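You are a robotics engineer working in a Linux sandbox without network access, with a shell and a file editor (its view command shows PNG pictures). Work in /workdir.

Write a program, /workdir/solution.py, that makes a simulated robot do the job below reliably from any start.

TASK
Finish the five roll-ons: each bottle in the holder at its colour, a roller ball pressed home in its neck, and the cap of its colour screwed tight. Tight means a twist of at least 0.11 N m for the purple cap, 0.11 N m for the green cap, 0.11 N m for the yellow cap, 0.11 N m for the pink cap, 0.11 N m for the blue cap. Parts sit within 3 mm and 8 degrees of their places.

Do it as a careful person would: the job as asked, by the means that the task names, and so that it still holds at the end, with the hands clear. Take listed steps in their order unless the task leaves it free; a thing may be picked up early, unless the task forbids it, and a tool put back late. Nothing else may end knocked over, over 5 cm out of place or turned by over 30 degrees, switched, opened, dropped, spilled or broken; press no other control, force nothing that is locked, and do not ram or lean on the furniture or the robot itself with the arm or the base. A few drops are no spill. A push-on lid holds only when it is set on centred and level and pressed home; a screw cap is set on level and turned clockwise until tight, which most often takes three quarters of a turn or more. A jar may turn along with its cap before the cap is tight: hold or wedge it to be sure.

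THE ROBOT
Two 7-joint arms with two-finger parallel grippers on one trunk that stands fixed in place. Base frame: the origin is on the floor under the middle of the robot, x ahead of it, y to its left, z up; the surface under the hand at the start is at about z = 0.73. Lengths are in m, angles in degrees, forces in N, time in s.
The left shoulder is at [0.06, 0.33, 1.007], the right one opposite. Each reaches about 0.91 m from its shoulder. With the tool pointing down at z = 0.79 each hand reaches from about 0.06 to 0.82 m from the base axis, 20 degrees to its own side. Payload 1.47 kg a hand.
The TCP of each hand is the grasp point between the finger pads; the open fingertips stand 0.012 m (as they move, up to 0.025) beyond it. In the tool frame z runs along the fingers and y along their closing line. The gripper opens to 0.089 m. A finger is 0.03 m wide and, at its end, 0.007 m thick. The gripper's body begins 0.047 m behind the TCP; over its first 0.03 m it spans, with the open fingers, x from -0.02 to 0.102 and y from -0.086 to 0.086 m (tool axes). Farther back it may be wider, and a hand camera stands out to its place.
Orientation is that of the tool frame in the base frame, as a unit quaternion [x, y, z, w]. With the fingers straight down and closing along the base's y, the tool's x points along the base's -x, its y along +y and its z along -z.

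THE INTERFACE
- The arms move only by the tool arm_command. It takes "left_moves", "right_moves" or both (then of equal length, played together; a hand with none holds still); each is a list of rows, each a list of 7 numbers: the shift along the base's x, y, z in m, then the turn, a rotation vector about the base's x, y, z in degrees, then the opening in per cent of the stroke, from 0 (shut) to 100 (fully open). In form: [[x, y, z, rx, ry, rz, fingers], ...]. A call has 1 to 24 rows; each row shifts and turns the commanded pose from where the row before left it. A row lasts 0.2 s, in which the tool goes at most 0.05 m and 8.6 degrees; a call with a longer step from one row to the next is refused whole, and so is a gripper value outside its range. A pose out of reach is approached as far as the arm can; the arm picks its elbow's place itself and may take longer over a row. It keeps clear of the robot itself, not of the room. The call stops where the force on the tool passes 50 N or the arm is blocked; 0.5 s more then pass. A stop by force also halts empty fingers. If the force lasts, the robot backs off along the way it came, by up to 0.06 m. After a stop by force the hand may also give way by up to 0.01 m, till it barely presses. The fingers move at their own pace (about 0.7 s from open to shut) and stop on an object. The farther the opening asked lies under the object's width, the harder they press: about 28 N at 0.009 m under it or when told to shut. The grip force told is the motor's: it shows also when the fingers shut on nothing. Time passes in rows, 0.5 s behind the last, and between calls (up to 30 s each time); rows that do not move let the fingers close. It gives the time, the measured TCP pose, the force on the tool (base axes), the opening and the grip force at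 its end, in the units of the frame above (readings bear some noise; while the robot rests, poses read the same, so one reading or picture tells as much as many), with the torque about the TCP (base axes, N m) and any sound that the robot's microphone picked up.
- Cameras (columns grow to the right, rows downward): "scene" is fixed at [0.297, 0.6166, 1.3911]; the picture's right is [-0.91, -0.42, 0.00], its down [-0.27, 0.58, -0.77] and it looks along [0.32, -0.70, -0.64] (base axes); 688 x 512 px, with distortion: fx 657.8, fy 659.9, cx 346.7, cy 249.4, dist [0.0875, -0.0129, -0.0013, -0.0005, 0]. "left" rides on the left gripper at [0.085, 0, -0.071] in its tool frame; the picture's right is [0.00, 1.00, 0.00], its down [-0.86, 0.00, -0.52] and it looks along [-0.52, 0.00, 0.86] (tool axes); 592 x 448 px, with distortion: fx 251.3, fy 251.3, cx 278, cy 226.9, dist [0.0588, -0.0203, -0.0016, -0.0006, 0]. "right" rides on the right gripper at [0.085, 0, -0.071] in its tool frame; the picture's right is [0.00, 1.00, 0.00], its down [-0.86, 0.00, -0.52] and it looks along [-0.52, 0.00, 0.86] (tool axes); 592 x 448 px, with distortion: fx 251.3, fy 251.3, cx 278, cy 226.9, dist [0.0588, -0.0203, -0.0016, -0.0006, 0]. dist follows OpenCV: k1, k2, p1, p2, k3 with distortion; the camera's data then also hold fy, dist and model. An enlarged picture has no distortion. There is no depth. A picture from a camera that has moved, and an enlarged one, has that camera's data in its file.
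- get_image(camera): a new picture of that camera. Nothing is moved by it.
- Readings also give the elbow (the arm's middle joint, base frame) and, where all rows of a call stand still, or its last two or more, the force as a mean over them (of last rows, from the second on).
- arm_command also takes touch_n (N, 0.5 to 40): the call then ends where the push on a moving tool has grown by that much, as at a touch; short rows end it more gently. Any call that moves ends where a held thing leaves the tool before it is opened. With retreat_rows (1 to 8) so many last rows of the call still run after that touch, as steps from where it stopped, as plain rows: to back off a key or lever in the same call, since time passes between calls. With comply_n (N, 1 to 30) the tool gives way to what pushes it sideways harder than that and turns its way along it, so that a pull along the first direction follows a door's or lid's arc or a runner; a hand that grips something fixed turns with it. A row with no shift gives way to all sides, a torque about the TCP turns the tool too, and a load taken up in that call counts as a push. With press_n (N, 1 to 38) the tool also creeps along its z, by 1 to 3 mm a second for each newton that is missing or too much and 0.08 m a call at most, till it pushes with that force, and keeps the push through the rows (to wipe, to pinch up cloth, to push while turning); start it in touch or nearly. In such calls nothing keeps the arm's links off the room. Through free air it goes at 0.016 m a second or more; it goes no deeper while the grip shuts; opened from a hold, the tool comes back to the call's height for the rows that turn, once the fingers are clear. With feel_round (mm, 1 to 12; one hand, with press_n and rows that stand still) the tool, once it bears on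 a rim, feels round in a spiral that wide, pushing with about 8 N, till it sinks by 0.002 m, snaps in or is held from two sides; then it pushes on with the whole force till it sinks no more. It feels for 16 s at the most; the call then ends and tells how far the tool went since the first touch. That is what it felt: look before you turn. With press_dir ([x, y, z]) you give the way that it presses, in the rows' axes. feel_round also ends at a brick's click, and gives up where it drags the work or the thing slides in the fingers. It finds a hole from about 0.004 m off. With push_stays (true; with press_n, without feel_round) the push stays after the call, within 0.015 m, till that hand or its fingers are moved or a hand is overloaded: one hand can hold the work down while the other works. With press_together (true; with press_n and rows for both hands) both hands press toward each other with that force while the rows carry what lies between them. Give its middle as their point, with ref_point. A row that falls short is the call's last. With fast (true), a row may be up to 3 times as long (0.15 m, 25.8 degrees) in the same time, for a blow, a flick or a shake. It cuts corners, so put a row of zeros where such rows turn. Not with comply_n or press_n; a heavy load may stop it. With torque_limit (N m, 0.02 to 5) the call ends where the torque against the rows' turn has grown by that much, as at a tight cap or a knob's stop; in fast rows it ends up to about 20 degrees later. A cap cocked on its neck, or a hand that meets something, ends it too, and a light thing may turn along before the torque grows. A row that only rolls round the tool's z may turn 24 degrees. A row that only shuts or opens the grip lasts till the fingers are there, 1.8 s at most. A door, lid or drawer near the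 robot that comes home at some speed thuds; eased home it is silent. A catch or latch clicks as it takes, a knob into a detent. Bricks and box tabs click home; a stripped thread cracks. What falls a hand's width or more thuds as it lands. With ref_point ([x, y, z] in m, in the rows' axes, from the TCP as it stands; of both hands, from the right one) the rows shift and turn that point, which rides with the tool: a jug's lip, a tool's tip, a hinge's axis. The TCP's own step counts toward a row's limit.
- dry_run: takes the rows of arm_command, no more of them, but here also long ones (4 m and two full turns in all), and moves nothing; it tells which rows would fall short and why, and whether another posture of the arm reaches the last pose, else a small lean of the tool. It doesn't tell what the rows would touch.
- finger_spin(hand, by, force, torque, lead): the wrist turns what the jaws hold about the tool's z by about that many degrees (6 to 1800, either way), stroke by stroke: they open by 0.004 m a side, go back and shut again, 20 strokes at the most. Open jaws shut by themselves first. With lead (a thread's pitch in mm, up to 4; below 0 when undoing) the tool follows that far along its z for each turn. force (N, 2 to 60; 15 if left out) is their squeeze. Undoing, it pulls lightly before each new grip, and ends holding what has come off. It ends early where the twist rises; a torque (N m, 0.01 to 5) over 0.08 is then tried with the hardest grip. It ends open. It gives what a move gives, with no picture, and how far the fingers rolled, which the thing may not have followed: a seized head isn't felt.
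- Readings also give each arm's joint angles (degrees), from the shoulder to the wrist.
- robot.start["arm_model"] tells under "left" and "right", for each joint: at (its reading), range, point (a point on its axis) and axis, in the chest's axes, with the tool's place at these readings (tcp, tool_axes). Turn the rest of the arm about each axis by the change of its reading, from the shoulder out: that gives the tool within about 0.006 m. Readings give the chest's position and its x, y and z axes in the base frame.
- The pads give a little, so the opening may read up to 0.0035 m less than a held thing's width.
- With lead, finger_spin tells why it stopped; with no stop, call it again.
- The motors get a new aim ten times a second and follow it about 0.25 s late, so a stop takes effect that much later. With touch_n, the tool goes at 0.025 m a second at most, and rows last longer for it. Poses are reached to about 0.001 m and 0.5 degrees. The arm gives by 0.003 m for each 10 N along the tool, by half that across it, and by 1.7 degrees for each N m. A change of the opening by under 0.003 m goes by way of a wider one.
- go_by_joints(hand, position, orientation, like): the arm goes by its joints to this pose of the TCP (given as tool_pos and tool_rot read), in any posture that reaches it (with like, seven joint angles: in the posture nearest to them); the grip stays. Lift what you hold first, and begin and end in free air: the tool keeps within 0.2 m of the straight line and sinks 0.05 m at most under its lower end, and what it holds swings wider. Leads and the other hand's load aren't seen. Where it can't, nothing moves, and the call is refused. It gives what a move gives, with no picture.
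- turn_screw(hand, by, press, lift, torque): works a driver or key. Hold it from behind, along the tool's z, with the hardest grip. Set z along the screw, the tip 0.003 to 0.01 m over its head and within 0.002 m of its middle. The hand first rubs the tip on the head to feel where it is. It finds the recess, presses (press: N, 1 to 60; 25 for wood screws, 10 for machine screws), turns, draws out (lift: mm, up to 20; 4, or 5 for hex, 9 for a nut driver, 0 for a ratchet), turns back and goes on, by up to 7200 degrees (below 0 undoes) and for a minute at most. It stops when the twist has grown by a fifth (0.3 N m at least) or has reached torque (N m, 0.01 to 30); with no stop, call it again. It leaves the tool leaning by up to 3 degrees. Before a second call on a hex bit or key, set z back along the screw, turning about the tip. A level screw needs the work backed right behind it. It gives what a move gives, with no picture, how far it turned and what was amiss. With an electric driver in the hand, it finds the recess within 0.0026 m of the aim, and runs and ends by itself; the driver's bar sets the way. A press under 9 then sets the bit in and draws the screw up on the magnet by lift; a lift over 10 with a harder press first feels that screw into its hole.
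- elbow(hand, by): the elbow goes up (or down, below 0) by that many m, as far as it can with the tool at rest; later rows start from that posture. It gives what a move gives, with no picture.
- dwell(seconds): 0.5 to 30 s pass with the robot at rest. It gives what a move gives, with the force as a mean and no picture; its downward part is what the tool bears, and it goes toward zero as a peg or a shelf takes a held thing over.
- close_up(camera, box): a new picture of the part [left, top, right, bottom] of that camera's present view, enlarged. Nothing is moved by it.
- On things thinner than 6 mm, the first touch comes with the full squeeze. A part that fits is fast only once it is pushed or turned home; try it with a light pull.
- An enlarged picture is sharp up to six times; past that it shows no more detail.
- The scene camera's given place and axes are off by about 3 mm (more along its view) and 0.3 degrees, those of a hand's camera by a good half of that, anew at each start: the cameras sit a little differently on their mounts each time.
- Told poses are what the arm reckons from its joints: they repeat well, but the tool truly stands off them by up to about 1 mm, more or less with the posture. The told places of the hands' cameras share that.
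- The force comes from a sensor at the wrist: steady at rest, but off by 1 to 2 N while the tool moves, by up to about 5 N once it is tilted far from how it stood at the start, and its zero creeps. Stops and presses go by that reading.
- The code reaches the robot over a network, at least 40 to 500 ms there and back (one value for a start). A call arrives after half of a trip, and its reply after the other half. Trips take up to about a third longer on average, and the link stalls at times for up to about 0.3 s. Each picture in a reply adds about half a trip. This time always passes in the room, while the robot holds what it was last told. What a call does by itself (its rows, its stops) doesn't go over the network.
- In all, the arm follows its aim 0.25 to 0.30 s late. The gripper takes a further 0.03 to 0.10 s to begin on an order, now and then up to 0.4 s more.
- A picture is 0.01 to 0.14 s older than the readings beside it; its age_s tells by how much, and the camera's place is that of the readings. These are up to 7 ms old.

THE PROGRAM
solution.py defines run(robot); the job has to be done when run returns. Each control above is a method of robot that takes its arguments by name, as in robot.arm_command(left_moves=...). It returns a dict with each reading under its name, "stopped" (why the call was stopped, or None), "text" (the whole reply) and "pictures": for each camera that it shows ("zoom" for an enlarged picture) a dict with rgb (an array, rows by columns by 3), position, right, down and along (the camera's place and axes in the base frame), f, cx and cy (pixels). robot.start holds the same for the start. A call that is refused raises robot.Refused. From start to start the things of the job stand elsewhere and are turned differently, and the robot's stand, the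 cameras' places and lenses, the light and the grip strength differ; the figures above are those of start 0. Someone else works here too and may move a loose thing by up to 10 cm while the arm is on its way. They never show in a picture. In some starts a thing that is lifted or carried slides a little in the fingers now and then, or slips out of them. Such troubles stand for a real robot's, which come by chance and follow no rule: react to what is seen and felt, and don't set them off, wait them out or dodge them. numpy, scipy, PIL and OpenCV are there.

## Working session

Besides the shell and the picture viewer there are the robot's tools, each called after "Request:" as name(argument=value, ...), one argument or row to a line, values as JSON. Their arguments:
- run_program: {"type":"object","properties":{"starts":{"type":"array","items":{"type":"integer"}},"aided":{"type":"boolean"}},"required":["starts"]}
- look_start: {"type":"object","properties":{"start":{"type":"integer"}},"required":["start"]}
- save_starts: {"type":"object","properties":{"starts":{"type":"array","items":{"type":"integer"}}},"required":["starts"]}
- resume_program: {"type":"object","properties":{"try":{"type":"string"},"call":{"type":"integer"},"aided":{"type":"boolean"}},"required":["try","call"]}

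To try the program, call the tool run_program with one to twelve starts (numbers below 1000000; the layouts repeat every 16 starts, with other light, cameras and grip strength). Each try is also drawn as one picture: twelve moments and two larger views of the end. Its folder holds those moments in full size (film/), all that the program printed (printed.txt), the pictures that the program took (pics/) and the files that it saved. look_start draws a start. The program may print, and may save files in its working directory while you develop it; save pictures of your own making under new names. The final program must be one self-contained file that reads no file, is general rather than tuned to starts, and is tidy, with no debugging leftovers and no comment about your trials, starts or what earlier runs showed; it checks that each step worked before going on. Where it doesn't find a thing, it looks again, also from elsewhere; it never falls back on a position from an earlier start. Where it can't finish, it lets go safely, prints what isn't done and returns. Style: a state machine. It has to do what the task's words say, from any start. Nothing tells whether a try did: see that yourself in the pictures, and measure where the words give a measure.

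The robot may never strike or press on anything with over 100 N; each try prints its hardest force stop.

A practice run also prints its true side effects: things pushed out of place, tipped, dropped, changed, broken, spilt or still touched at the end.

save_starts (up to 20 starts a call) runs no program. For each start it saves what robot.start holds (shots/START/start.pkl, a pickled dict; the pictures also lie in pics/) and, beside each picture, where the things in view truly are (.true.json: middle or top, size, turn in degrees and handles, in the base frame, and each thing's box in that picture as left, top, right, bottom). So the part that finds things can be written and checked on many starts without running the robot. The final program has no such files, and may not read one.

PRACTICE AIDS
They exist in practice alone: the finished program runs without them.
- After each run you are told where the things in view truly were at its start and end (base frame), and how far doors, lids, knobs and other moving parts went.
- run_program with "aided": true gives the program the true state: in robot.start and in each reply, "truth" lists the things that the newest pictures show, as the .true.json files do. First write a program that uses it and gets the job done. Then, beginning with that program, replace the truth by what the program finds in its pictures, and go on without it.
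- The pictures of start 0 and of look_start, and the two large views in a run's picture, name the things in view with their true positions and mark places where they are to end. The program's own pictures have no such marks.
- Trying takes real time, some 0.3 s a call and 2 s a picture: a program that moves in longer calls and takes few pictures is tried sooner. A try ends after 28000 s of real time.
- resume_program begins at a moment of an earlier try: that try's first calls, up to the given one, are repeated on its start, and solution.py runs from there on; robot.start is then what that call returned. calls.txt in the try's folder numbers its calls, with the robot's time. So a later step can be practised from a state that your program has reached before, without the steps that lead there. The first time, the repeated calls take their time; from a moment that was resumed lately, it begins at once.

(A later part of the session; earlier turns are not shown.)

```bash
cd /workdir && ls && ls dev tmp && wc -l dev/s*.py dev/sol.py
```

```text
base.py
dev
mont.py
pics
runs
shots
solution.py
start0
tmp
dev:
build.sh
cases.py
data.py
devlog.py
ed.py
s1_shapes.py
s2_view.py
s3_fit.py
s4_find.py
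s5_plan.py
s6_scene.py
s7_arm.py
s8_job.py
sol.py
t_lying.py
tape.py

tmp:
a.png
a1.py
a2.py
a3.py
a4.py
a5.py
a6.py
a7.py
a8.py
a9.py
b.png
b1.py
balls_011_start0.pkl
balls_011_start1.pkl
balls_011_start2.pkl
balls_011_start3.pkl
balls_011_start4.pkl
balls_011_start5.pkl
balls_011_start6.pkl
balls_011_start7.pkl
balls_014_start10.pkl
balls_014_start11.pkl
balls_014_start12.pkl
balls_014_start13.pkl
balls_014_start14.pkl
balls_014_start15.pkl
balls_014_start8.pkl
balls_014_start9.pkl
c.png
c1.py
c2.py
c3.py
c4.py
c5.py
c6.py
c7.py
colstat.py
d1.py
d2.py
d3.py
d4.py
d9.pkl
h.png
h1.py
h2.py
h3.py
h4.py
hand.py
j.py
meas.py
mk.py
o1.txt
o2.txt
o3.txt
p1.py
p2.py
p3.py
p4.py
sc0.png
sc1.png
sc2.png
sc3.png
scene_0.pkl
scene_1.pkl
scene_10.pkl
scene_11.pkl
scene_12.pkl
scene_13.pkl
scene_14.pkl
scene_15.pkl
scene_2.pkl
scene_3.pkl
scene_4.pkl
scene_5.pkl
scene_6.pkl
scene_7.pkl
scene_8.pkl
scene_9.pkl
show.py
sol_011.py
t1.py
t10.py
t2.py
t3.py
t4.py
t5.py
t6.py
t7.py
t8.py
t9.py
   221 dev/s1_shapes.py
   136 dev/s2_view.py
   163 dev/s3_fit.py
   202 dev/s4_find.py
   238 dev/s5_plan.py
   216 dev/s6_scene.py
   140 dev/s7_arm.py
   420 dev/s8_job.py
  1736 dev/sol.py
  1736 dev/sol.py
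  5208 total
```

```bash
cd /workdir && cat dev/build.sh && cat dev/devlog.py && cat dev/s1*.py dev/s2*.py
```

```text
#!/bin/bash
cd /workdir/dev && cat s[0-9]_*.py > sol.py
if [ "$1" = dev ]; then cat sol.py devlog.py > ../solution.py; fi
if [ "$1" = final ]; then cp sol.py ../solution.py; fi


# ======================================================================= development only
import pickle, time, traceback, builtins
np.set_printoptions(precision=4, suppress=True, linewidth=200)
_D = dict(truth=None, t=0.0, n=0, log=None)


def LOG(*a):
    print(f"[{_D['n']:4d} {_D['t']:6.1f}]", *a, file=_D['log'], flush=True)


class Tape:
    def __init__(s, robot):
        s.r, s.start, s.Refused = robot, robot.start, robot.Refused
        s.f = open('tape.pkl', 'wb')
        s.dump('start', {}, robot.start)

    def dump(s, name, kw, o):
        d = dict(o)
        if d.get('pictures'):
            d['pictures'] = {k: {**v, 'rgb': cv2.imencode('.png', np.asarray(v['rgb']))[1]} for k, v in d['pictures'].items()}
        pickle.dump((name, kw, d), s.f); s.f.flush()
        if o.get('truth'): _D['truth'] = o['truth']
        _D['t'] = o.get('t', _D['t'])

    def __getattr__(s, name):
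        def call(**kw):
            o = getattr(s.r, name)(**kw)
            _D['n'] += 1
            s.dump(name, kw, o)
            extra = [l for l in o['text'].split('\n') if l.startswith(('heard', 'fingers', 'strokes'))]
            if name in ('elbow', 'go_by_joints'): LOG('    ', name, o[kw['hand'] + '_joint angles'])
            if o.get('stopped') or extra or 'touch_n' in kw:
                h = kw.get('hand') or ('left' if 'left_moves' in kw else 'right')
                LOG('   ', name, kw.get('touch_n', ''), (o.get('stopped') or '')[:90], extra, o.get(h + '_tool_pos'), o.get(h + '_force'), o.get(h + '_grip_width'))
            return o
        return call


def VS(th):
    s = f"{th} {th.middle} yaw {th.yaw:.0f} tilt {np.degrees(np.arccos(np.clip(th.axis[2], -1, 1))):.1f} score {th.score:.2f}" if th.kind != 'holder' else f"holder {th.p} yaw {th.yaw:.1f} score {th.score:.2f}"
    if _D['truth']:
        name = 'bottle holder' if th.kind == 'holder' else str(th)
        c = th.middle + (UP * 0.016 if th.kind == 'holder' else 0)
        T = [t for t in _D['truth'] if t['name'] == name]
        if T:
            t = min(T, key=lambda t: np.linalg.norm(np.array(t['centre']) - c))
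            s += f" | err {np.round((c - t['centre']) * 1000, 1)} true yaw {t['yaw']:.0f} tilt {t['tilt']}"
    return s


def _wrap(cls, name, after):
    f = getattr(cls, name)
    def g(self, *a, **k):
        r = f(self, *a, **k)
        after(self, r, *a)
        return r
    g.__name__ = name
    setattr(cls, name, g)


def _state(name):
    f = getattr(Job, name)
    def g(self):
        if name != 'choose': LOG(name.upper(), self.colour, self.arm.hand)
        try:
            r = f(self)
        except Exception as e:
            LOG('  !!', type(e).__name__, e)
            raise
        if name == 'choose' and r == self.approach:
            p = self.plan
            LOG(f"PLAN {p.part} {p.hand} cost {p.cost:.1f} grip {p.grip.p} {p.grip.yaw:.0f}/{p.grip.tilt:.0f} open {p.opening} -> {p.colour} {p.release.p} {p.release.yaw:.0f}/{p.release.tilt:.0f}")
        return r
    g.__name__ = name
    setattr(Job, name, g)


for _n in 'survey choose approach grasp carry align seat set_down check press screw retake inspect recover finish'.split():
    _state(_n)
_wrap(Scene, 'survey', lambda s, r, *a: [LOG('    ', VS(t)) for t in [s.holder] + s.loose])
_wrap(Scene, 'refit', lambda s, r, *a: LOG('    refit', VS(r)))
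_wrap(Scene, 'refit_holder', lambda s, r, *a: LOG('    ', VS(s.holder)))
_wrap(Scene, 'refit_seated', lambda s, r, *a: LOG('    seated', VS(r), 'off', np.round((r.p - s.seat(a[0], a[1]).p) * 1000, 1)))
_wrap(Arm, 'refit_held', lambda s, r, *a: LOG('    held', VS(s.load[0]), 'in hand', np.round(s.held.middle * 1000, 1), 'w', s.width))
_wrap(Scene, 'count', lambda s, r, c, v: LOG('    count', r, [round(float(likeness(s.seat(k, c), s.unblocked(s.seat(k, c), v))), 2) for k in KINDS]))
_wrap(Arm, 'calibrate', lambda s, r: LOG('    camera', s.hand, s.calibrated, np.round((s.camera_at - CAMERA_AT) * 1000, 1)))
_let_go = Job.let_go
def _lg(self):
    LOG('    let go', np.round((self.arm.pose.p - self.plan.release.p) * 1000, 1), 'w', self.arm.width)
    _let_go(self)
Job.let_go = _lg


def run(robot):
    _D['log'] = open('dev.txt', 'w')
    t0 = time.process_time()
    try:
        Job(Tape(robot)).run()
    except Exception:
        traceback.print_exc(); LOG(traceback.format_exc())
    LOG('END cpu', round(time.process_time() - t0))
"""Finishes five roll-ons: bottles into the holder, roller balls pressed home, caps screwed tight.

The hand cameras find everything by fitting known shapes to the outlines in their pictures.
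A state machine (class Job) then works through the parts: it looks at each one again just
before taking it, looks at it in the fingers before setting it down, and checks the result.
Lengths are in m, angles in degrees, forces in N; places are in the robot's base frame.
"""
import copy
import itertools
import re
from collections import Counter
from contextlib import suppress
from dataclasses import dataclass, replace
from functools import cache, cached_property

import cv2
import numpy as np
from scipy import ndimage
from scipy.spatial.transform import Rotation

# ---------------------------------------------------------------------------- shapes

TABLE = 0.73
UP = np.array([0.0, 0.0, 1.0])
HANDS = ("left", "right")
SIDE = {"left": 1, "right": -1}
KINDS = ("bottle", "ball", "cap")  # in the order in which they go together
COLOURS = ("purple", "green", "yellow", "pink", "blue")

HOLDER_SIZE = (0.304, 0.0795, 0.032)
POCKET_PITCH = 0.058
POCKET_FLOOR = 0.012
PATCH_SIZE = (0.036, 0.015)  # the colour mark beside each pocket
PATCH_Y = -0.028
RACK_SIZE = (0.218, 0.043, 0.016)
RACK_PITCH = 0.042

LENGTH = {"bottle": 0.072, "ball": 0.026, "cap": 0.035}
WIDTH = {"bottle": 0.030, "ball": 0.015, "cap": 0.026}  # where the fingers hold it
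BALL_STEM = 0.009
LABEL = ((-0.01226, 0.01226), (0.0218, 0.054))  # on each of a bottle's sides


class Trouble(Exception):
    """A step did not work."""


class OutOfReach(Trouble):
    """An arm did not get to the pose asked for."""


def turn(axis, degrees):
    c, s = np.cos(np.radians(degrees)), np.sin(np.radians(degrees))
    return np.array({"y": [[c, 0, s], [0, 1, 0], [-s, 0, c]], "z": [[c, -s, 0], [s, c, 0], [0, 0, 1]]}[axis])


def wrap(degrees, period=360):
    return (degrees + period / 2) % period - period / 2


def heading(vector):
    return float(np.degrees(np.arctan2(vector[1], vector[0])))


def gap(a, b):
    """Distance between two places as seen from above."""
    return float(np.hypot(a[0] - b[0], a[1] - b[1]))


def ramp(value, zero, one):
    return np.clip((value - zero) / (one - zero), 0, 1)


def box(xs, ys, zs):
    return np.array(list(itertools.product(xs, ys, zs)), float)


def block(size):
    return box((-size[0] / 2, size[0] / 2), (-size[1] / 2, size[1] / 2), (0, size[2]))


def lathe(*profile, corner=0.0, count=32):
    """Corners of a solid of (radius, height) rings; with a corner, of rounded squares."""
    angle = (np.arange(count) + 0.5) * 2 * np.pi / count
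    round_ = np.c_[np.cos(angle), np.sin(angle)]
    return np.vstack([np.c_[r * round_ + corner * np.sign(round_), np.full(count, z)]
                      for r, z in profile])


# Each shape is a list of convex pieces, with its origin under the middle of its base.
SHAPES = {
    "bottle": [lathe((0.0007, 0), (0.003, 0.0022), (0.003, 0.056), (0.0024, 0.0567), corner=0.0117),
               lathe((0.0105, 0.0567), (0.0105, 0.068), (0.0092, 0.072))],
    "ball": [lathe((0.0052, 0), (0.0062, 0.0012), (0.0062, 0.0092)),
             lathe((0.0088, 0.0092), (0.0088, 0.0102)),
             lathe((0.00755, 0.0102), (0.00755, 0.0202), (0.0039, 0.0245), (0.0015, 0.0258))],
    "cap": [lathe((0.0123, 0), (0.01295, 0.0006), (0.01295, 0.033), (0.0116, 0.035))],
    "holder": [block(HOLDER_SIZE)],
    "rack": [block(RACK_SIZE)],
}


class Thing:
    """A shape at a pose. Its own z runs from its base to its top.

    The holder's colour is the list of its marks, in the order of its pockets.
    """

    def __init__(self, kind, colour, p, R=np.eye(3), sunk=0.0):
        self.kind, self.colour = kind, colour
        self.p, self.R = np.array(p, float), R
        self.sunk = sunk  # how much of its length is hidden in a hole
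        self.score = 0.0  # how well its outline matched the pictures, 0 to 1

    def __str__(self):
        return f"{self.colour or 'roller'} {self.kind}"

    def at(self, p, R=None):
        return Thing(self.kind, self.colour, p, self.R if R is None else R, self.sunk)

    def flipped(self):
        """The part in the same place, end for end."""
        return self.at(self.world((0, 0, LENGTH[self.kind])), self.R @ turn("y", 180))

    def world(self, local):
        return np.asarray(local) @ self.R.T + self.p

    def local(self, points):
        return (np.asarray(points) - self.p) @ self.R

    @property
    def pieces(self):
        return [self.world(piece) for piece in SHAPES[self.kind]]

    @property
    def middle(self):
        return self.world([0, 0, LENGTH.get(self.kind, 0) / 2])

    @property
    def axis(self):
        return self.R[:, 2]

    @property
    def yaw(self):
        return heading(self.axis if self.lying else self.R[:, 1]) - (0 if self.lying else 90)

    @property
    def upright(self):
        return self.axis[2] > 0.9

    @property
    def lying(self):
        return abs(self.axis[2]) < 0.5


def standing(kind, colour, xy, floor, yaw=0.0, sunk=0.0):
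    return Thing(kind, colour, [xy[0], xy[1], floor], turn("z", yaw), sunk)


def resting(kind, colour, xy, floor, yaw, pitch):
    """A part with its middle over xy, pitched from upright toward yaw, touching the floor."""
    thing = Thing(kind, colour, np.zeros(3), turn("z", yaw) @ turn("y", pitch))
    thing.p = np.r_[np.asarray(xy[:2]) - thing.middle[:2], floor - np.vstack(thing.pieces)[:, 2].min()]
    return thing


def pocket(holder, colour):
    """The middle of the floor of this colour's pocket."""
    return holder.world([(holder.colour.index(colour) - 2) * POCKET_PITCH, 0, POCKET_FLOOR])


def patch(index):
    """The corners of a pocket's colour mark, in the holder's own frame."""
    return block((*PATCH_SIZE, 0))[::2] + [(index - 2) * POCKET_PITCH, PATCH_Y, HOLDER_SIZE[2]]


# The hand, in the tool frame.
STROKE = 0.0888
CAMERA_AT = np.array([0.085, 0.0, -0.0705])
CAMERA_AXES = np.array([[0, 1, 0], [-0.856, 0, -0.517], [-0.517, 0, 0.856]])


def fingertip(opening):
    """How far the fingertips stand beyond the TCP: the fingers swing on links."""
    return float(np.interp(opening, (0, 0.015, 0.025, 0.04, 0.053, 0.0708, STROKE),
                           (0.0245, 0.0251, 0.0252, 0.024, 0.0224, 0.0186, 0.0124)))


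def pad(half, corner, ys, tip):
    """A finger's end: a plate with two rounded corners."""
    angle = np.radians(np.arange(0, 91, 22.5))
    rim = [(half, tip - 0.04), *zip(half - corner * (1 - np.cos(angle)), tip - corner * (1 - np.sin(angle)))]
    return np.vstack([box((-x, x), ys, (z,)) for x, z in rim])


def finger_pieces(opening):
    y, tip = opening / 2, fingertip(opening)
    link_y = np.interp(opening, (0, 0.018, 0.04, STROKE), (0.052, 0.060, 0.070, 0.086))
    link_z = np.interp(opening, (0, 0.018, 0.04, STROKE), (-0.040, -0.043, -0.049, -0.069))
    finger = [pad(0.016, 0.0042, (y, y + 0.007), tip),
              box((-0.008, 0.008), (y + 0.007, y + 0.014), (tip - 0.045, tip - 0.008)),
              box((-0.014, 0.014), (y, y + 0.018), (tip - 0.05, tip - 0.034)),
              np.vstack([box((-0.011, 0.011), (y + 0.004, y + 0.02), (tip - 0.04,)),
                         box((-0.011, 0.011), (link_y,), (link_z, link_z - 0.012)),
                         box((-0.011, 0.011), (0.012,), (-0.055,))])]
    return finger + [piece * (1, -1, 1) for piece in finger]


# Rubber and metal of the wide open fingers' ends, as they stand out in the hand camera's picture.
SHAPES["pads"] = [piece * (1, side, 1) for side in (1, -1) for piece in (
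    pad(0.0146, 0.0028, (0.0445, 0.0465), 0.0110), pad(0.016, 0.0042, (0.0465, 0.0514), 0.0124))]

BODY_PIECES = [
    np.vstack([box((-0.021, 0.027), (-0.051, 0.051), (-0.05,)),
               box((-0.037, 0.037), (-0.051, 0.051), (-0.155,))]),
    box((-0.056, -0.032), (-0.017, 0.017), (-0.122, -0.08)),
    np.vstack([box((0.094,), (-0.014, 0.014), (-0.064,)), box((0.108,), (-0.014, 0.014), (-0.087,)),
               box((0.072,), (-0.014, 0.014), (-0.077,)), box((0.035,), (-0.014, 0.014), (-0.125,)),
               box((0.087,), (-0.014, 0.014), (-0.102,))]),
    box((-0.04, 0.04), (-0.04, 0.04), (-0.155, -0.25)),
]


# ---------------------------------------------------------------------------- pictures

# Hues as (log red/green, log blue/green), taken relative to the table's colour.
HUES = {"purple": (0.47, 1.0), "green": (-0.85, -0.6), "yellow": (0.07, -1.2),
        "pink": (0.43, 0.41), "blue": (-0.52, 0.88)}


class View:
    """A picture without distortion, with its camera's pose and maps of what each pixel shows."""

    def __init__(self, picture, origin, table_rgb):
        self.origin = origin
        self.axes = np.array([picture[name] for name in ("right", "down", "along")], float)
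        self.focal = np.array([picture["f"], picture.get("fy", picture["f"])], float)
        self.centre = np.array([picture["cx"], picture["cy"]], float)
        self.rgb = np.asarray(picture["rgb"], np.float32)
        self.clear = np.ones(self.rgb.shape[:2], np.float32)  # 0 where the hand is in the way
        if "dist" in picture:
            matrix = np.eye(3)
            matrix[[0, 1], [0, 1]], matrix[:2, 2] = self.focal, self.centre
            self.rgb, self.clear = (cv2.undistort(image, matrix, np.array(picture["dist"], float))
                                    for image in (self.rgb, self.clear))
            self.clear = np.floor(self.clear + 1e-3)
        self.table_rgb = table_rgb
        self.maps = {}

    def depth(self, points):
        return (points - self.origin) @ self.axes[2]

    def project(self, points):
        seen = (points - self.origin) @ self.axes.T
        return seen[..., :2] / np.maximum(seen[..., 2:], 0.005) * self.focal + self.centre

    def scale(self, point):
        """Pixels to the metre at that point."""
        return self.focal[0] / max(self.depth(point), 0.02)

    @staticmethod
    def read(image, pixels):
        flat = np.asarray(pixels, np.float32).reshape(-1, 2)
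        rows = np.pad(flat, ((0, -len(flat) % 1024), (0, 0))).reshape(-1, 1024, 2)
        if not len(flat):
            return np.zeros(pixels.shape[:-1] + image.shape[2:], np.float32)
        values = cv2.remap(image, rows, None, cv2.INTER_LINEAR).reshape(-1, *image.shape[2:])
        return values[:len(flat)].reshape(pixels.shape[:-1] + image.shape[2:])

    def shows(self, point):
        return self.read(self.clear, self.project(np.asarray(point))) > 0.9

    def cover(self, pieces, margin=0):
        """Mask of the pixels that these convex pieces cover."""
        mask = np.zeros(self.clear.shape, np.uint8)
        for piece in pieces:
            if self.depth(piece).max() > 0.01:
                corners = np.clip(self.project(piece), -8000, 8000).round().astype(np.int32)
                cv2.fillConvexPoly(mask, cv2.convexHull(corners), 1)
        if margin > 0:
            mask = cv2.distanceTransform(1 - mask, cv2.DIST_L2, 3) <= margin
        return mask > 0

    def hide(self, pieces, margin):
        self.clear = self.clear * ~self.cover(pieces, margin)

    def without(self, things):
        """This view with these things masked out."""
        view = copy.copy(self)
        view.hide([piece for thing in things for piece in thing.pieces], self.focal[0] * 0.008)
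        return view

    @cached_property
    def tones(self):
        """Per pixel: log red/green, log blue/green and log brightness, relative to the table.

        The table's hue is taken from nearby, as sunlight and lamps tint it unevenly.
        """
        logs = np.log((cv2.GaussianBlur(self.rgb, (0, 0), 0.8) + 3) / (self.table_rgb + 3))
        logs = logs.astype(np.float32)
        red, blue, light = logs[..., 0] - logs[..., 1], logs[..., 2] - logs[..., 1], logs.mean(2)
        bare = (self.bare_table(red, blue, light) * self.clear).astype(np.float32)
        small = cv2.resize(np.dstack([red * bare, blue * bare, bare]), None, fx=1 / 8, fy=1 / 8,
                           interpolation=cv2.INTER_AREA)
        small = cv2.GaussianBlur(small, (0, 0), self.focal[0] / 120)
        tint = cv2.resize(small[..., :2] / (small[..., 2:] + 0.02), red.shape[::-1])
        return red - tint[..., 0], blue - tint[..., 1], light

    @staticmethod
    def bare_table(red, blue, light):
        pale, warm = 0.83 * blue - 0.55 * red, 0.83 * red + 0.55 * blue
        return (ramp(pale, 0.10, 0.06) * ramp(pale, -0.17, -0.11) * ramp(abs(warm), 0.08, 0.045)
                * ramp(light, -1.4, -1.1))

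    @cached_property
    def contrast(self):
        """The picture with its hues stressed, for finding edges to a part of a pixel."""
        red, green, blue = cv2.split(cv2.GaussianBlur(self.rgb / self.table_rgb, (0, 0), 1.0))
        return np.dstack([2 * (red - green), 2 * (blue - green), green]).astype(np.float32)

    def map(self, name):
        """How much each pixel looks like a colour, a kind of thing or the bare table, 0 to 1."""
        if name not in self.maps:
            self.maps[name] = self.classify(name).astype(np.float32)
        return self.maps[name]

    def classify(self, name):
        red, blue, light = self.tones
        pale, warm = 0.83 * blue - 0.55 * red, 0.83 * red + 0.55 * blue
        if name in HUES:
            hue = np.array(HUES[name]) / np.dot(HUES[name], HUES[name])
            along, across = red * hue[0] + blue * hue[1], blue * hue[0] - red * hue[1]
            like = ramp(along, 0.3, 0.6) * ramp(abs(across) / np.maximum(along, 0.3), 0.36, 0.2)
            rosy = ramp(red - 0.68 * blue, -0.03, 0.03)
            return like * {"pink": rosy, "purple": 1 - rosy}.get(name, 1)
        if name == "colour":
            return np.max([self.map(colour) for colour in COLOURS], axis=0)
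        if name == "white":
            return ramp(pale, 0.02, 0.12) * ramp(abs(warm), 0.14, 0.07) * ramp(light, -1.3, -0.9)
        if name == "ball":  # a purer white than the sheen on the rack
            return ramp(pale, 0.02, 0.10) * ramp(abs(warm), 0.06, 0.03) * ramp(light, -1.3, -0.9)
        if name == "table":
            return self.bare_table(red, blue, light)
        if name == "brown":
            return ramp(warm, 0.025, 0.08) * ramp(light, 0.3, 0.0) * (1 - self.map("colour"))
        if name == "black":
            return ramp(light - 3 * np.clip(pale, 0, 0.15), -0.75, -1.1)
        if name == "glass":
            return np.maximum(self.map("brown") * ramp(light, -0.4, -0.8), ramp(light, -1.1, -1.5))
        return np.maximum(self.map("glass"), self.map(name.split()[0]))  # "<colour> bottle"


def table_colour(views):
    """The colour of the table, which fills most of the survey pictures."""
    spots = box(np.linspace(0.32, 0.76, 23), np.linspace(-0.4, 0.4, 41), (TABLE,))
    return np.median(np.vstack([view.read(view.rgb, view.project(spots[view.shows(spots)]))
                                for view in views]), axis=0)
```

```bash
cd /workdir && cat dev/s3*.py dev/s4*.py
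```

```text
# ---------------------------------------------------------------------------- fitting shapes

def outline(pieces, thing, view, count):
    """Points on the outline of these pieces: in the base frame, and their normals in the picture."""
    hulls = []
    for piece in map(thing.world, pieces):
        pixels = view.project(piece)
        order = cv2.convexHull(pixels.astype(np.float32), returnPoints=False).ravel()
        side = np.roll(pixels[order], -1, axis=0) - pixels[order]
        length = np.hypot(*side.T) + 1e-9
        hulls.append((piece[order], pixels[order], length, side[:, ::-1] * (1, -1) / length[:, None]))
    spacing = max(hull[2].sum() for hull in hulls) / count
    points, normals = [], []
    for hull in hulls:
        corners, _, length, normal = hull
        ends = np.cumsum(length)
        along = np.arange(min(spacing, ends[-1]) / 2, ends[-1], spacing)
        index = np.searchsorted(ends, along)
        share = ((along - ends[index]) / length[index] + 1)[:, None]
        spots = corners[index] * (1 - share) + np.roll(corners, -1, axis=0)[index] * share
        pixels, outside = view.project(spots), np.ones(len(spots), bool)
        for other in hulls:
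            if other is not hull:
                outside &= (pixels @ other[3].T - (other[1] * other[3]).sum(1)).max(1) > 0
        points.append(spots[outside])
        normals.append(normal[index][outside])
    return np.vstack(points), np.vstack(normals)


def features(thing, view):
    """What outlines the thing shows in this view: (pieces, the map they stand out in, samples)."""
    if thing.kind == "holder":
        return [(SHAPES["holder"], "white", 100)] + [
            ([patch(index)], colour, 60) for index, colour in enumerate(thing.colour)]
    if thing.kind == "pads":
        return [(SHAPES["pads"][:2], "black", 150), (SHAPES["pads"][2:], "black", 150)]
    pieces = [np.maximum(piece, (-1, -1, thing.sunk)) for piece in SHAPES[thing.kind]]
    if thing.kind != "bottle":
        return [(pieces, {"ball": "ball", "rack": "brown"}.get(thing.kind, thing.colour), 70)]
    found = [(pieces, thing.colour + " bottle", 80)]
    eye = thing.local(view.origin) - (0, 0, np.mean(LABEL[1]))
    for quarter in range(4):
        face = turn("z", 90 * quarter)
        if eye @ face[:, 0] - WIDTH["bottle"] / 2 > 0.25 * np.linalg.norm(eye):
            found.append(([box((WIDTH["bottle"] / 2,), *LABEL) @ face.T], thing.colour, 30))
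    return found


def trace(thing, view, reach):
    """Yields each visible outline, with pixels along lines across it out to reach either side."""
    if view.depth(thing.middle) < 0.03:
        return
    for pieces, name, count in features(thing, view):
        points, normals = outline(pieces, thing, view, count)
        step = np.maximum(reach * view.focal[0] / np.maximum(view.depth(points), 0.03), 3) / 8
        lines = (view.project(points)[:, None]
                 + normals[:, None] * (step[:, None] * np.arange(-10, 11))[..., None])
        seen = view.read(view.clear, lines[:, (6, 10, 14)]).min(1) > 0.9
        if thing.kind == "holder":  # its shaded sides do not stand out from the table
            seen &= thing.local(points)[:, 2] > HOLDER_SIZE[2] - 1e-4
        if seen.any():
            yield name, points[seen], normals[seen], step[seen], lines[seen]


def traces(sights, reach):
    return ((view, found) for thing, views in sights for view in views for found in trace(thing, view, reach))


def find_edges(view, name, lines, sharp):
    """Where along each line the edge lies, in steps from its middle, and how sure that is."""
    likeness, clear = view.read(view.map(name), lines), view.read(view.clear, lines)
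    drop = (likeness[:, :-4] + likeness[:, 1:-3] - likeness[:, 3:-1] - likeness[:, 4:]) / 2
    drop = np.maximum(drop, 0) * np.minimum(clear[:, :-4], clear[:, 4:])
    sure, offsets = drop.max(1), np.arange(-8, 9)
    if sharp:
        colours = view.read(view.contrast, lines)
        sure = ramp(likeness[:, :7].mean(1) - likeness[:, -7:].mean(1), 0.05, 0.5) * clear.min(1)
        drop = np.linalg.norm(colours[:, 3:-1] - colours[:, 1:-3], axis=2)
    peak = (drop * np.exp(-offsets ** 2 / 128)).argmax(1)
    top = np.take_along_axis(drop, peak[:, None], 1)
    crest = np.maximum(drop - 0.6 * top, 0) * (abs(np.arange(17) - peak[:, None]) <= 4)
    return (crest @ offsets) / (crest.sum(1) + 1e-9), sure


def slide(direction, spread):
    return np.r_[direction, 0, 0, 0] * spread


def pivot(axis, spread):
    return np.r_[0, 0, 0, axis] * np.radians(spread)


def fit_together(sights, freedoms, reaches, sharp=False):
    """Moves things as one body till their outlines lie on the edges in the pictures.

    Sights are pairs of a thing and its views; the first thing is given back, as it was moved.
    A freedom is a slide or a pivot, as long as the body may plausibly be off that way.
    """
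    freedoms = np.array(freedoms)
    amounts = np.zeros(len(freedoms))
    for reach in reaches:
        centre, rows, misses, weights = sights[0][0].middle, [], [], []
        for view, (name, points, normals, step, lines) in traces(sights, reach):
            offset, sure = find_edges(view, name, lines, sharp)
            moves = freedoms[:, None, :3] + np.cross(freedoms[:, None, 3:], points - centre)
            pixels = (view.project(points + 1e-3 * moves) - lines[:, 10]) * 1e3
            rows.append((pixels * normals).sum(2).T / step[:, None])
            misses.append(offset)
            weights.append(sure)
        if not rows:
            break
        rows, misses, weights = np.vstack(rows), np.concatenate(misses), np.concatenate(weights)
        change = np.zeros(len(freedoms))
        for tolerance in (8, 4, 2.5, 2):
            trusted = rows.T * (weights / (1 + ((misses - rows @ change) / tolerance) ** 2) ** 2 / 16)
            change = np.linalg.solve(trusted @ rows + np.eye(len(freedoms)), trusted @ misses - amounts)
        amounts += change
        twist = change @ freedoms
        spin = Rotation.from_rotvec(twist[3:]).as_matrix()
        sights = [(thing.at(centre + twist[:3] + spin @ (thing.p - centre), spin @ thing.R), views)
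                  for thing, views in sights]
    thing = copy.copy(sights[0][0])
    thing.score = match(sights)
    return thing


def fit(thing, views, freedoms, reaches, sharp=False):
    return fit_together([(thing, views)], freedoms, reaches, sharp)


def match(sights, reach=0.002):
    """How well the things' outlines agree with the pictures, 0 to 1. For the holder, colours alone count."""
    total = count = 0.0
    for view, (name, *_, lines) in traces(sights, reach):
        if name in COLOURS or sights[0][0].kind != "holder":
            likeness = view.read(view.map(name), lines[:, (3, 5, 15, 17)])
            total += (likeness[:, :2].mean(1) - likeness[:, 2:].mean(1)).sum()
            count += len(lines)
    return total / max(count, 40)


def best_fit(guesses):
    return max(guesses, key=lambda guess: guess.score)


def on_floor(thing):
    """The freedoms of a thing that rests on a level surface."""
    level = [slide((1, 0, 0), 0.02), slide((0, 1, 0), 0.02)]
    round_ = thing.kind in ("ball", "cap") and not thing.lying
    return level if round_ else level + [pivot(UP, 30)]


def camera_error(view, p, R):
    """How far the hand camera sits from its nominal place, told by the open fingers in a picture."""
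    pads = Thing("pads", None, p, R)
    view.hide([pads.world(box((-0.015,), (-0.2, 0.2), (-0.06, -0.012)))], 0)
    freedoms = [slide(axis, 0.003) for axis in R.T]
    guesses = [fit(pads.at(p + R @ (shift, 0, -shift)), [view], freedoms, (0.005, 0.003, 0.002, 0.0015))
               for shift in (-0.003, 0, 0.003)]
    pads = fit(best_fit(guesses), [view], freedoms, (0.001, 0.001), sharp=True)
    return (p - pads.p) @ R, pads.score


# ---------------------------------------------------------------------------- finding things

CELL = 0.002
GRID_X, GRID_Y = np.arange(0.2, 1.0, CELL), np.arange(-0.6, 0.66, CELL)
GRID = np.dstack(np.meshgrid(GRID_X, GRID_Y, indexing="ij"))
NEAR_EDGE = 0.26  # nothing is looked for closer to the robot than this
BOARD_SLOPE = 2.0
LYING_PITCH = {"bottle": 90, "ball": 97, "cap": 90}
HOLES = {"holder": ("bottle", POCKET_PITCH), "rack": ("ball", RACK_PITCH)}
SUNK = {"bottle": 0.020, "ball": BALL_STEM, "cap": 0.0}  # how deep a part stands in its hole
GOOD_MATCH = {"bottle": 0.33, "ball": 0.45, "cap": 0.5, "holder": 0.5, "rack": 0.3}
DOUBT = 0.2  # taken off a find's match for each time that it has come to nothing


def cell(points):
    index = np.round((np.asarray(points)[..., :2] - (GRID_X[0], GRID_Y[0])) / CELL).astype(int)
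    return np.clip(index[..., 0], 0, len(GRID_X) - 1), np.clip(index[..., 1], 0, len(GRID_Y) - 1)


def heights(things):
    """For each cell of the grid, the height of the table or of the highest of these things."""
    result = np.full(GRID.shape[:2], TABLE, np.float32)
    for piece in sorted((p for thing in things for p in thing.pieces), key=lambda p: p[:, 2].max()):
        corners = ((piece[:, 1::-1] - (GRID_Y[0], GRID_X[0])) / CELL * 16).round().astype(np.int32)
        cv2.fillConvexPoly(result, cv2.convexHull(corners), float(piece[:, 2].max()), shift=4)
    return result


def votes(views, name, level):
    """For each cell, how much the pictures agree that it holds this class at that height."""
    points = np.dstack([GRID, np.broadcast_to(level, GRID.shape[:2])]).astype(np.float32)
    total, weight = np.zeros(GRID.shape[:2], np.float32), 1e-3
    for view in views:
        pixels = view.project(points)
        seen = view.read(view.clear, pixels) / np.maximum(view.depth(points), 0.05)
        total, weight = total + seen * view.read(view.map(name), pixels), weight + seen
    return (total / weight).astype(np.float32)


def blur(image, radius):
    return cv2.GaussianBlur(image, (0, 0), radius / CELL)


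def peaks(image, count, least):
    found = np.argwhere((image >= cv2.dilate(image, np.ones((11, 11)))) & (image > least))
    found = found[np.argsort(-image[tuple(found.T)])][:count]
    return [GRID[i, j] for i, j in found]


def best_placement(terms):
    """The place and yaw at which a pattern of (map, offset) terms sums highest."""
    best = (-np.inf, None, None)
    for yaw in range(0, 360, 3):
        total = 0
        for image, offset in terms:
            steps = np.round(turn("z", yaw)[:2, :2] @ offset / (2 * CELL)).astype(int)
            total = total + np.roll(image[::2, ::2], -steps, (0, 1))
        if total.max() > best[0]:
            best = (total.max(), GRID[::2, ::2][np.unravel_index(total.argmax(), total.shape)], yaw)
    return best[1:]


def holder_guesses(views, known):
    """Rough poses of the holder. Its marks are read when it is first seen."""
    top = TABLE + HOLDER_SIZE[2]
    marks, body = blur(votes(views, "colour", top), 0.004), blur(votes(views, "white", top), 0.004)
    along = (np.arange(5) - 2) * POCKET_PITCH
    xy, yaw = best_placement([(marks, (x, PATCH_Y)) for x in along]
                             + [(0.5 * body, (x, -PATCH_Y)) for x in along]
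                             + [(-0.5 * body, (x, y)) for x in along[::2] for y in (-0.05, 0.05)])
    if known:
        return [standing("holder", known.colour, *pose)
                for pose in ((known.p, TABLE, known.yaw), (xy, TABLE, yaw), (xy, TABLE, yaw + 180))]
    holder = standing("holder", None, xy, TABLE, yaw)
    spots = cell(holder.world([patch(index).mean(0) for index in range(5)]))
    reading = np.array([blur(votes(views, colour, top), 0.004)[spots] for colour in COLOURS])
    order = max(itertools.permutations(range(5)), key=lambda order: reading[order, range(5)].sum())
    holder.colour = [COLOURS[index] for index in order]
    return [holder]


def find_rack(views):
    wood = blur(votes(views, "brown", TABLE + RACK_SIZE[2]), 0.004)
    along = (np.arange(6) - 2.5) * 0.04
    xy, yaw = best_placement([(wood, (x, y)) for x in along for y in (-0.01, 0.01)]
                             + [(-wood, (x, y)) for x in along for y in (-0.033, 0.033)]
                             + [(-2 * wood, (x, 0)) for x in (-0.122, 0.122)])
    rack = standing("rack", None, xy, TABLE, yaw)
    rack = fit(rack, views, on_floor(rack), (0.01, 0.006, 0.004))
    return rack if rack.score > GOOD_MATCH["rack"] else None


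def likely_places(kind, colour, views, floor):
    """A map that is high where such a part may be, whichever way up."""
    if kind == "ball":
        white = votes(views, "ball", floor + 0.009)
        return blur(white, 0.004) - 1.5 * blur(white, 0.014)
    if kind == "cap":
        return blur(votes(views, colour, floor + 0.013), 0.006)
    label = blur(votes(views, colour, floor + 0.015) + votes(views, colour, floor + 0.025), 0.005)
    glass = blur(votes(views, "glass", floor + 0.008) + votes(views, "glass", floor + 0.05), 0.008)
    return np.sqrt(label * glass * blur(votes(views, colour + " bottle", floor + 0.015), 0.008)) / 2


def settle(kind, colour, xy, views, fixtures):
    """The pose, standing or fallen, in which such a part near xy best explains the pictures."""
    level, sunk = float(heights(fixtures)[cell(xy)]), 0.0
    views = [view for view in views if view.shows(np.r_[xy, level + 0.01])]
    views = sorted(views, key=lambda view: -view.scale(np.r_[xy, level]))[:4]
    for fixture in fixtures:
        takes, pitch = HOLES[fixture.kind]
        holes = fixture.world(box((np.arange(5) - 2) * pitch, (0,), (0,)))
        if kind == takes and min(gap(hole, xy) for hole in holes) < 0.009:
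            sunk = SUNK[kind]

    def best(guesses):
        return best_fit(fit(guess, views, on_floor(guess), (0.008, 0.005, 0.003)) for guess in guesses)

    def lie(middle, yaw):
        return resting(kind, colour, middle, level, yaw, LYING_PITCH[kind])

    yaws = (0, 30, 60) if kind == "bottle" else (0,)
    upright = best(standing(kind, colour, xy, level - sunk, yaw, sunk) for yaw in yaws)
    fallen = best(lie(xy, yaw) for yaw in range(0, 360, 45))
    fallen = best(lie(fallen.middle + fallen.axis * shift * LENGTH[kind], fallen.yaw + half)
                  for shift in (0, -0.2, 0.2) for half in (0, 180))
    if kind == "bottle":
        fallen = best_fit([fallen, best([resting(kind, colour, upright.p, level, upright.yaw, 180)])])
    return fallen if fallen.score > upright.score + 0.02 else upright


def strangers(views, things):
    """Heights of whatever else stands about: the space that no picture shows to be empty."""
    empty = []
    for view in views:
        known = view.cover([piece for thing in things for piece in thing.pieces], 4)
        bare = (cv2.blur(view.map("table"), (3, 3)) > 0.6) | known
        bare = cv2.morphologyEx(bare.astype(np.uint8), cv2.MORPH_OPEN, np.ones((7, 7)))
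        _, labels, stats, _ = cv2.connectedComponentsWithStats(bare, connectivity=4)
        empty.append((bare * (stats[labels, cv2.CC_STAT_AREA] > 600) * view.clear).astype(np.float32))
    coarse = GRID[::2, ::2]
    result, solid = np.full(coarse.shape[:2], TABLE, np.float32), coarse[..., 0] > NEAR_EDGE
    for z in TABLE + np.arange(0.004, 0.27, 0.008):
        points = np.c_[coarse[solid], np.full(solid.sum(), z)]
        seen = np.max([view.read(image, view.project(points)) for view, image in zip(views, empty)], axis=0)
        solid[solid] = seen < 0.9
        result[solid] = z + 0.004
    result = cv2.resize(result, GRID.shape[1::-1], interpolation=cv2.INTER_NEAREST)

    # The instruction boards at the back lean away, which pictures from the front cannot show.
    tall = ((result > TABLE + 0.1) & (GRID[..., 0] > 0.7)).astype(np.uint8)
    board = np.maximum.accumulate(cv2.morphologyEx(tall, cv2.MORPH_OPEN, np.ones((9, 41))), axis=0)
    board = cv2.dilate(board, np.ones((5, 5))) > 0
    slope = TABLE + 0.01 + BOARD_SLOPE * CELL * np.cumsum(board, axis=0)
    return np.where(board, np.minimum(slope, TABLE + 0.27), result).astype(np.float32)


def bare(view, point, radius=0.003):
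    """Whether the picture, as far as it shows that place, has nothing but table there."""
    spots = point + box(*[np.linspace(-radius, radius, 7)] * 2, (0,))
    table = view.read(view.map("table"), view.project(spots[view.shows(spots)]))
    return table.sum() >= 0.8 * len(table)


def shiny_top(ball, view):
    """Whether a close picture shows the mirroring steel ball on this white part."""
    centre = ball.world((0, 0, 0.022))
    spots = centre + box(*[np.linspace(-0.003, 0.003, 9)] * 2, (0,)) @ view.axes
    light = view.read(view.tones[2], view.project(spots))
    return ball.lying or np.ptp(np.percentile(light, (5, 95))) > 0.3


def likeness(part, views):
    """How much the place of a seated part has that part's own look in the pictures, 0 to 1."""
    pixels = [np.zeros(1)]
    for view in views:
        pieces, name, _ = features(part, view)[-1]
        pieces = pieces[1:2] if part.kind == "ball" else pieces  # its flange, which hides the dark neck
        pixels.append(view.map(name)[view.cover(map(part.world, pieces)) & (view.clear > 0.9)])
    return np.concatenate(pixels).mean()


def find_parts(views, wanted, fixtures, seated, doubts):
    """Looks for the wanted (kind, colour) parts all over the table."""
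    floor = heights(fixtures)
    taken = cv2.dilate((heights(seated) > TABLE).astype(np.uint8), np.ones((7, 7))) > 0
    zone = (GRID[..., 0] > NEAR_EDGE) & (GRID[..., 0] < 0.93) & ~taken
    parts = []
    for kind, colour in dict.fromkeys(wanted):
        count = wanted.count((kind, colour))
        spots = peaks(likely_places(kind, colour, views, floor) * zone, 2 * count + 2, 0.1)
        guesses = [settle(kind, colour, xy, views, fixtures) for xy in spots]
        for guess in guesses:
            guess.score -= DOUBT * sum(gap(guess.middle, doubt.middle) < 0.012 for doubt in doubts)
        for guess in sorted(guesses, key=lambda guess: -guess.score):
            apart = all(gap(guess.middle, part.middle) > 0.012 for part in parts if part.kind == kind)
            if count and apart and guess.score > GOOD_MATCH[kind]:
                parts.append(guess)
                count -= 1
    return parts
```

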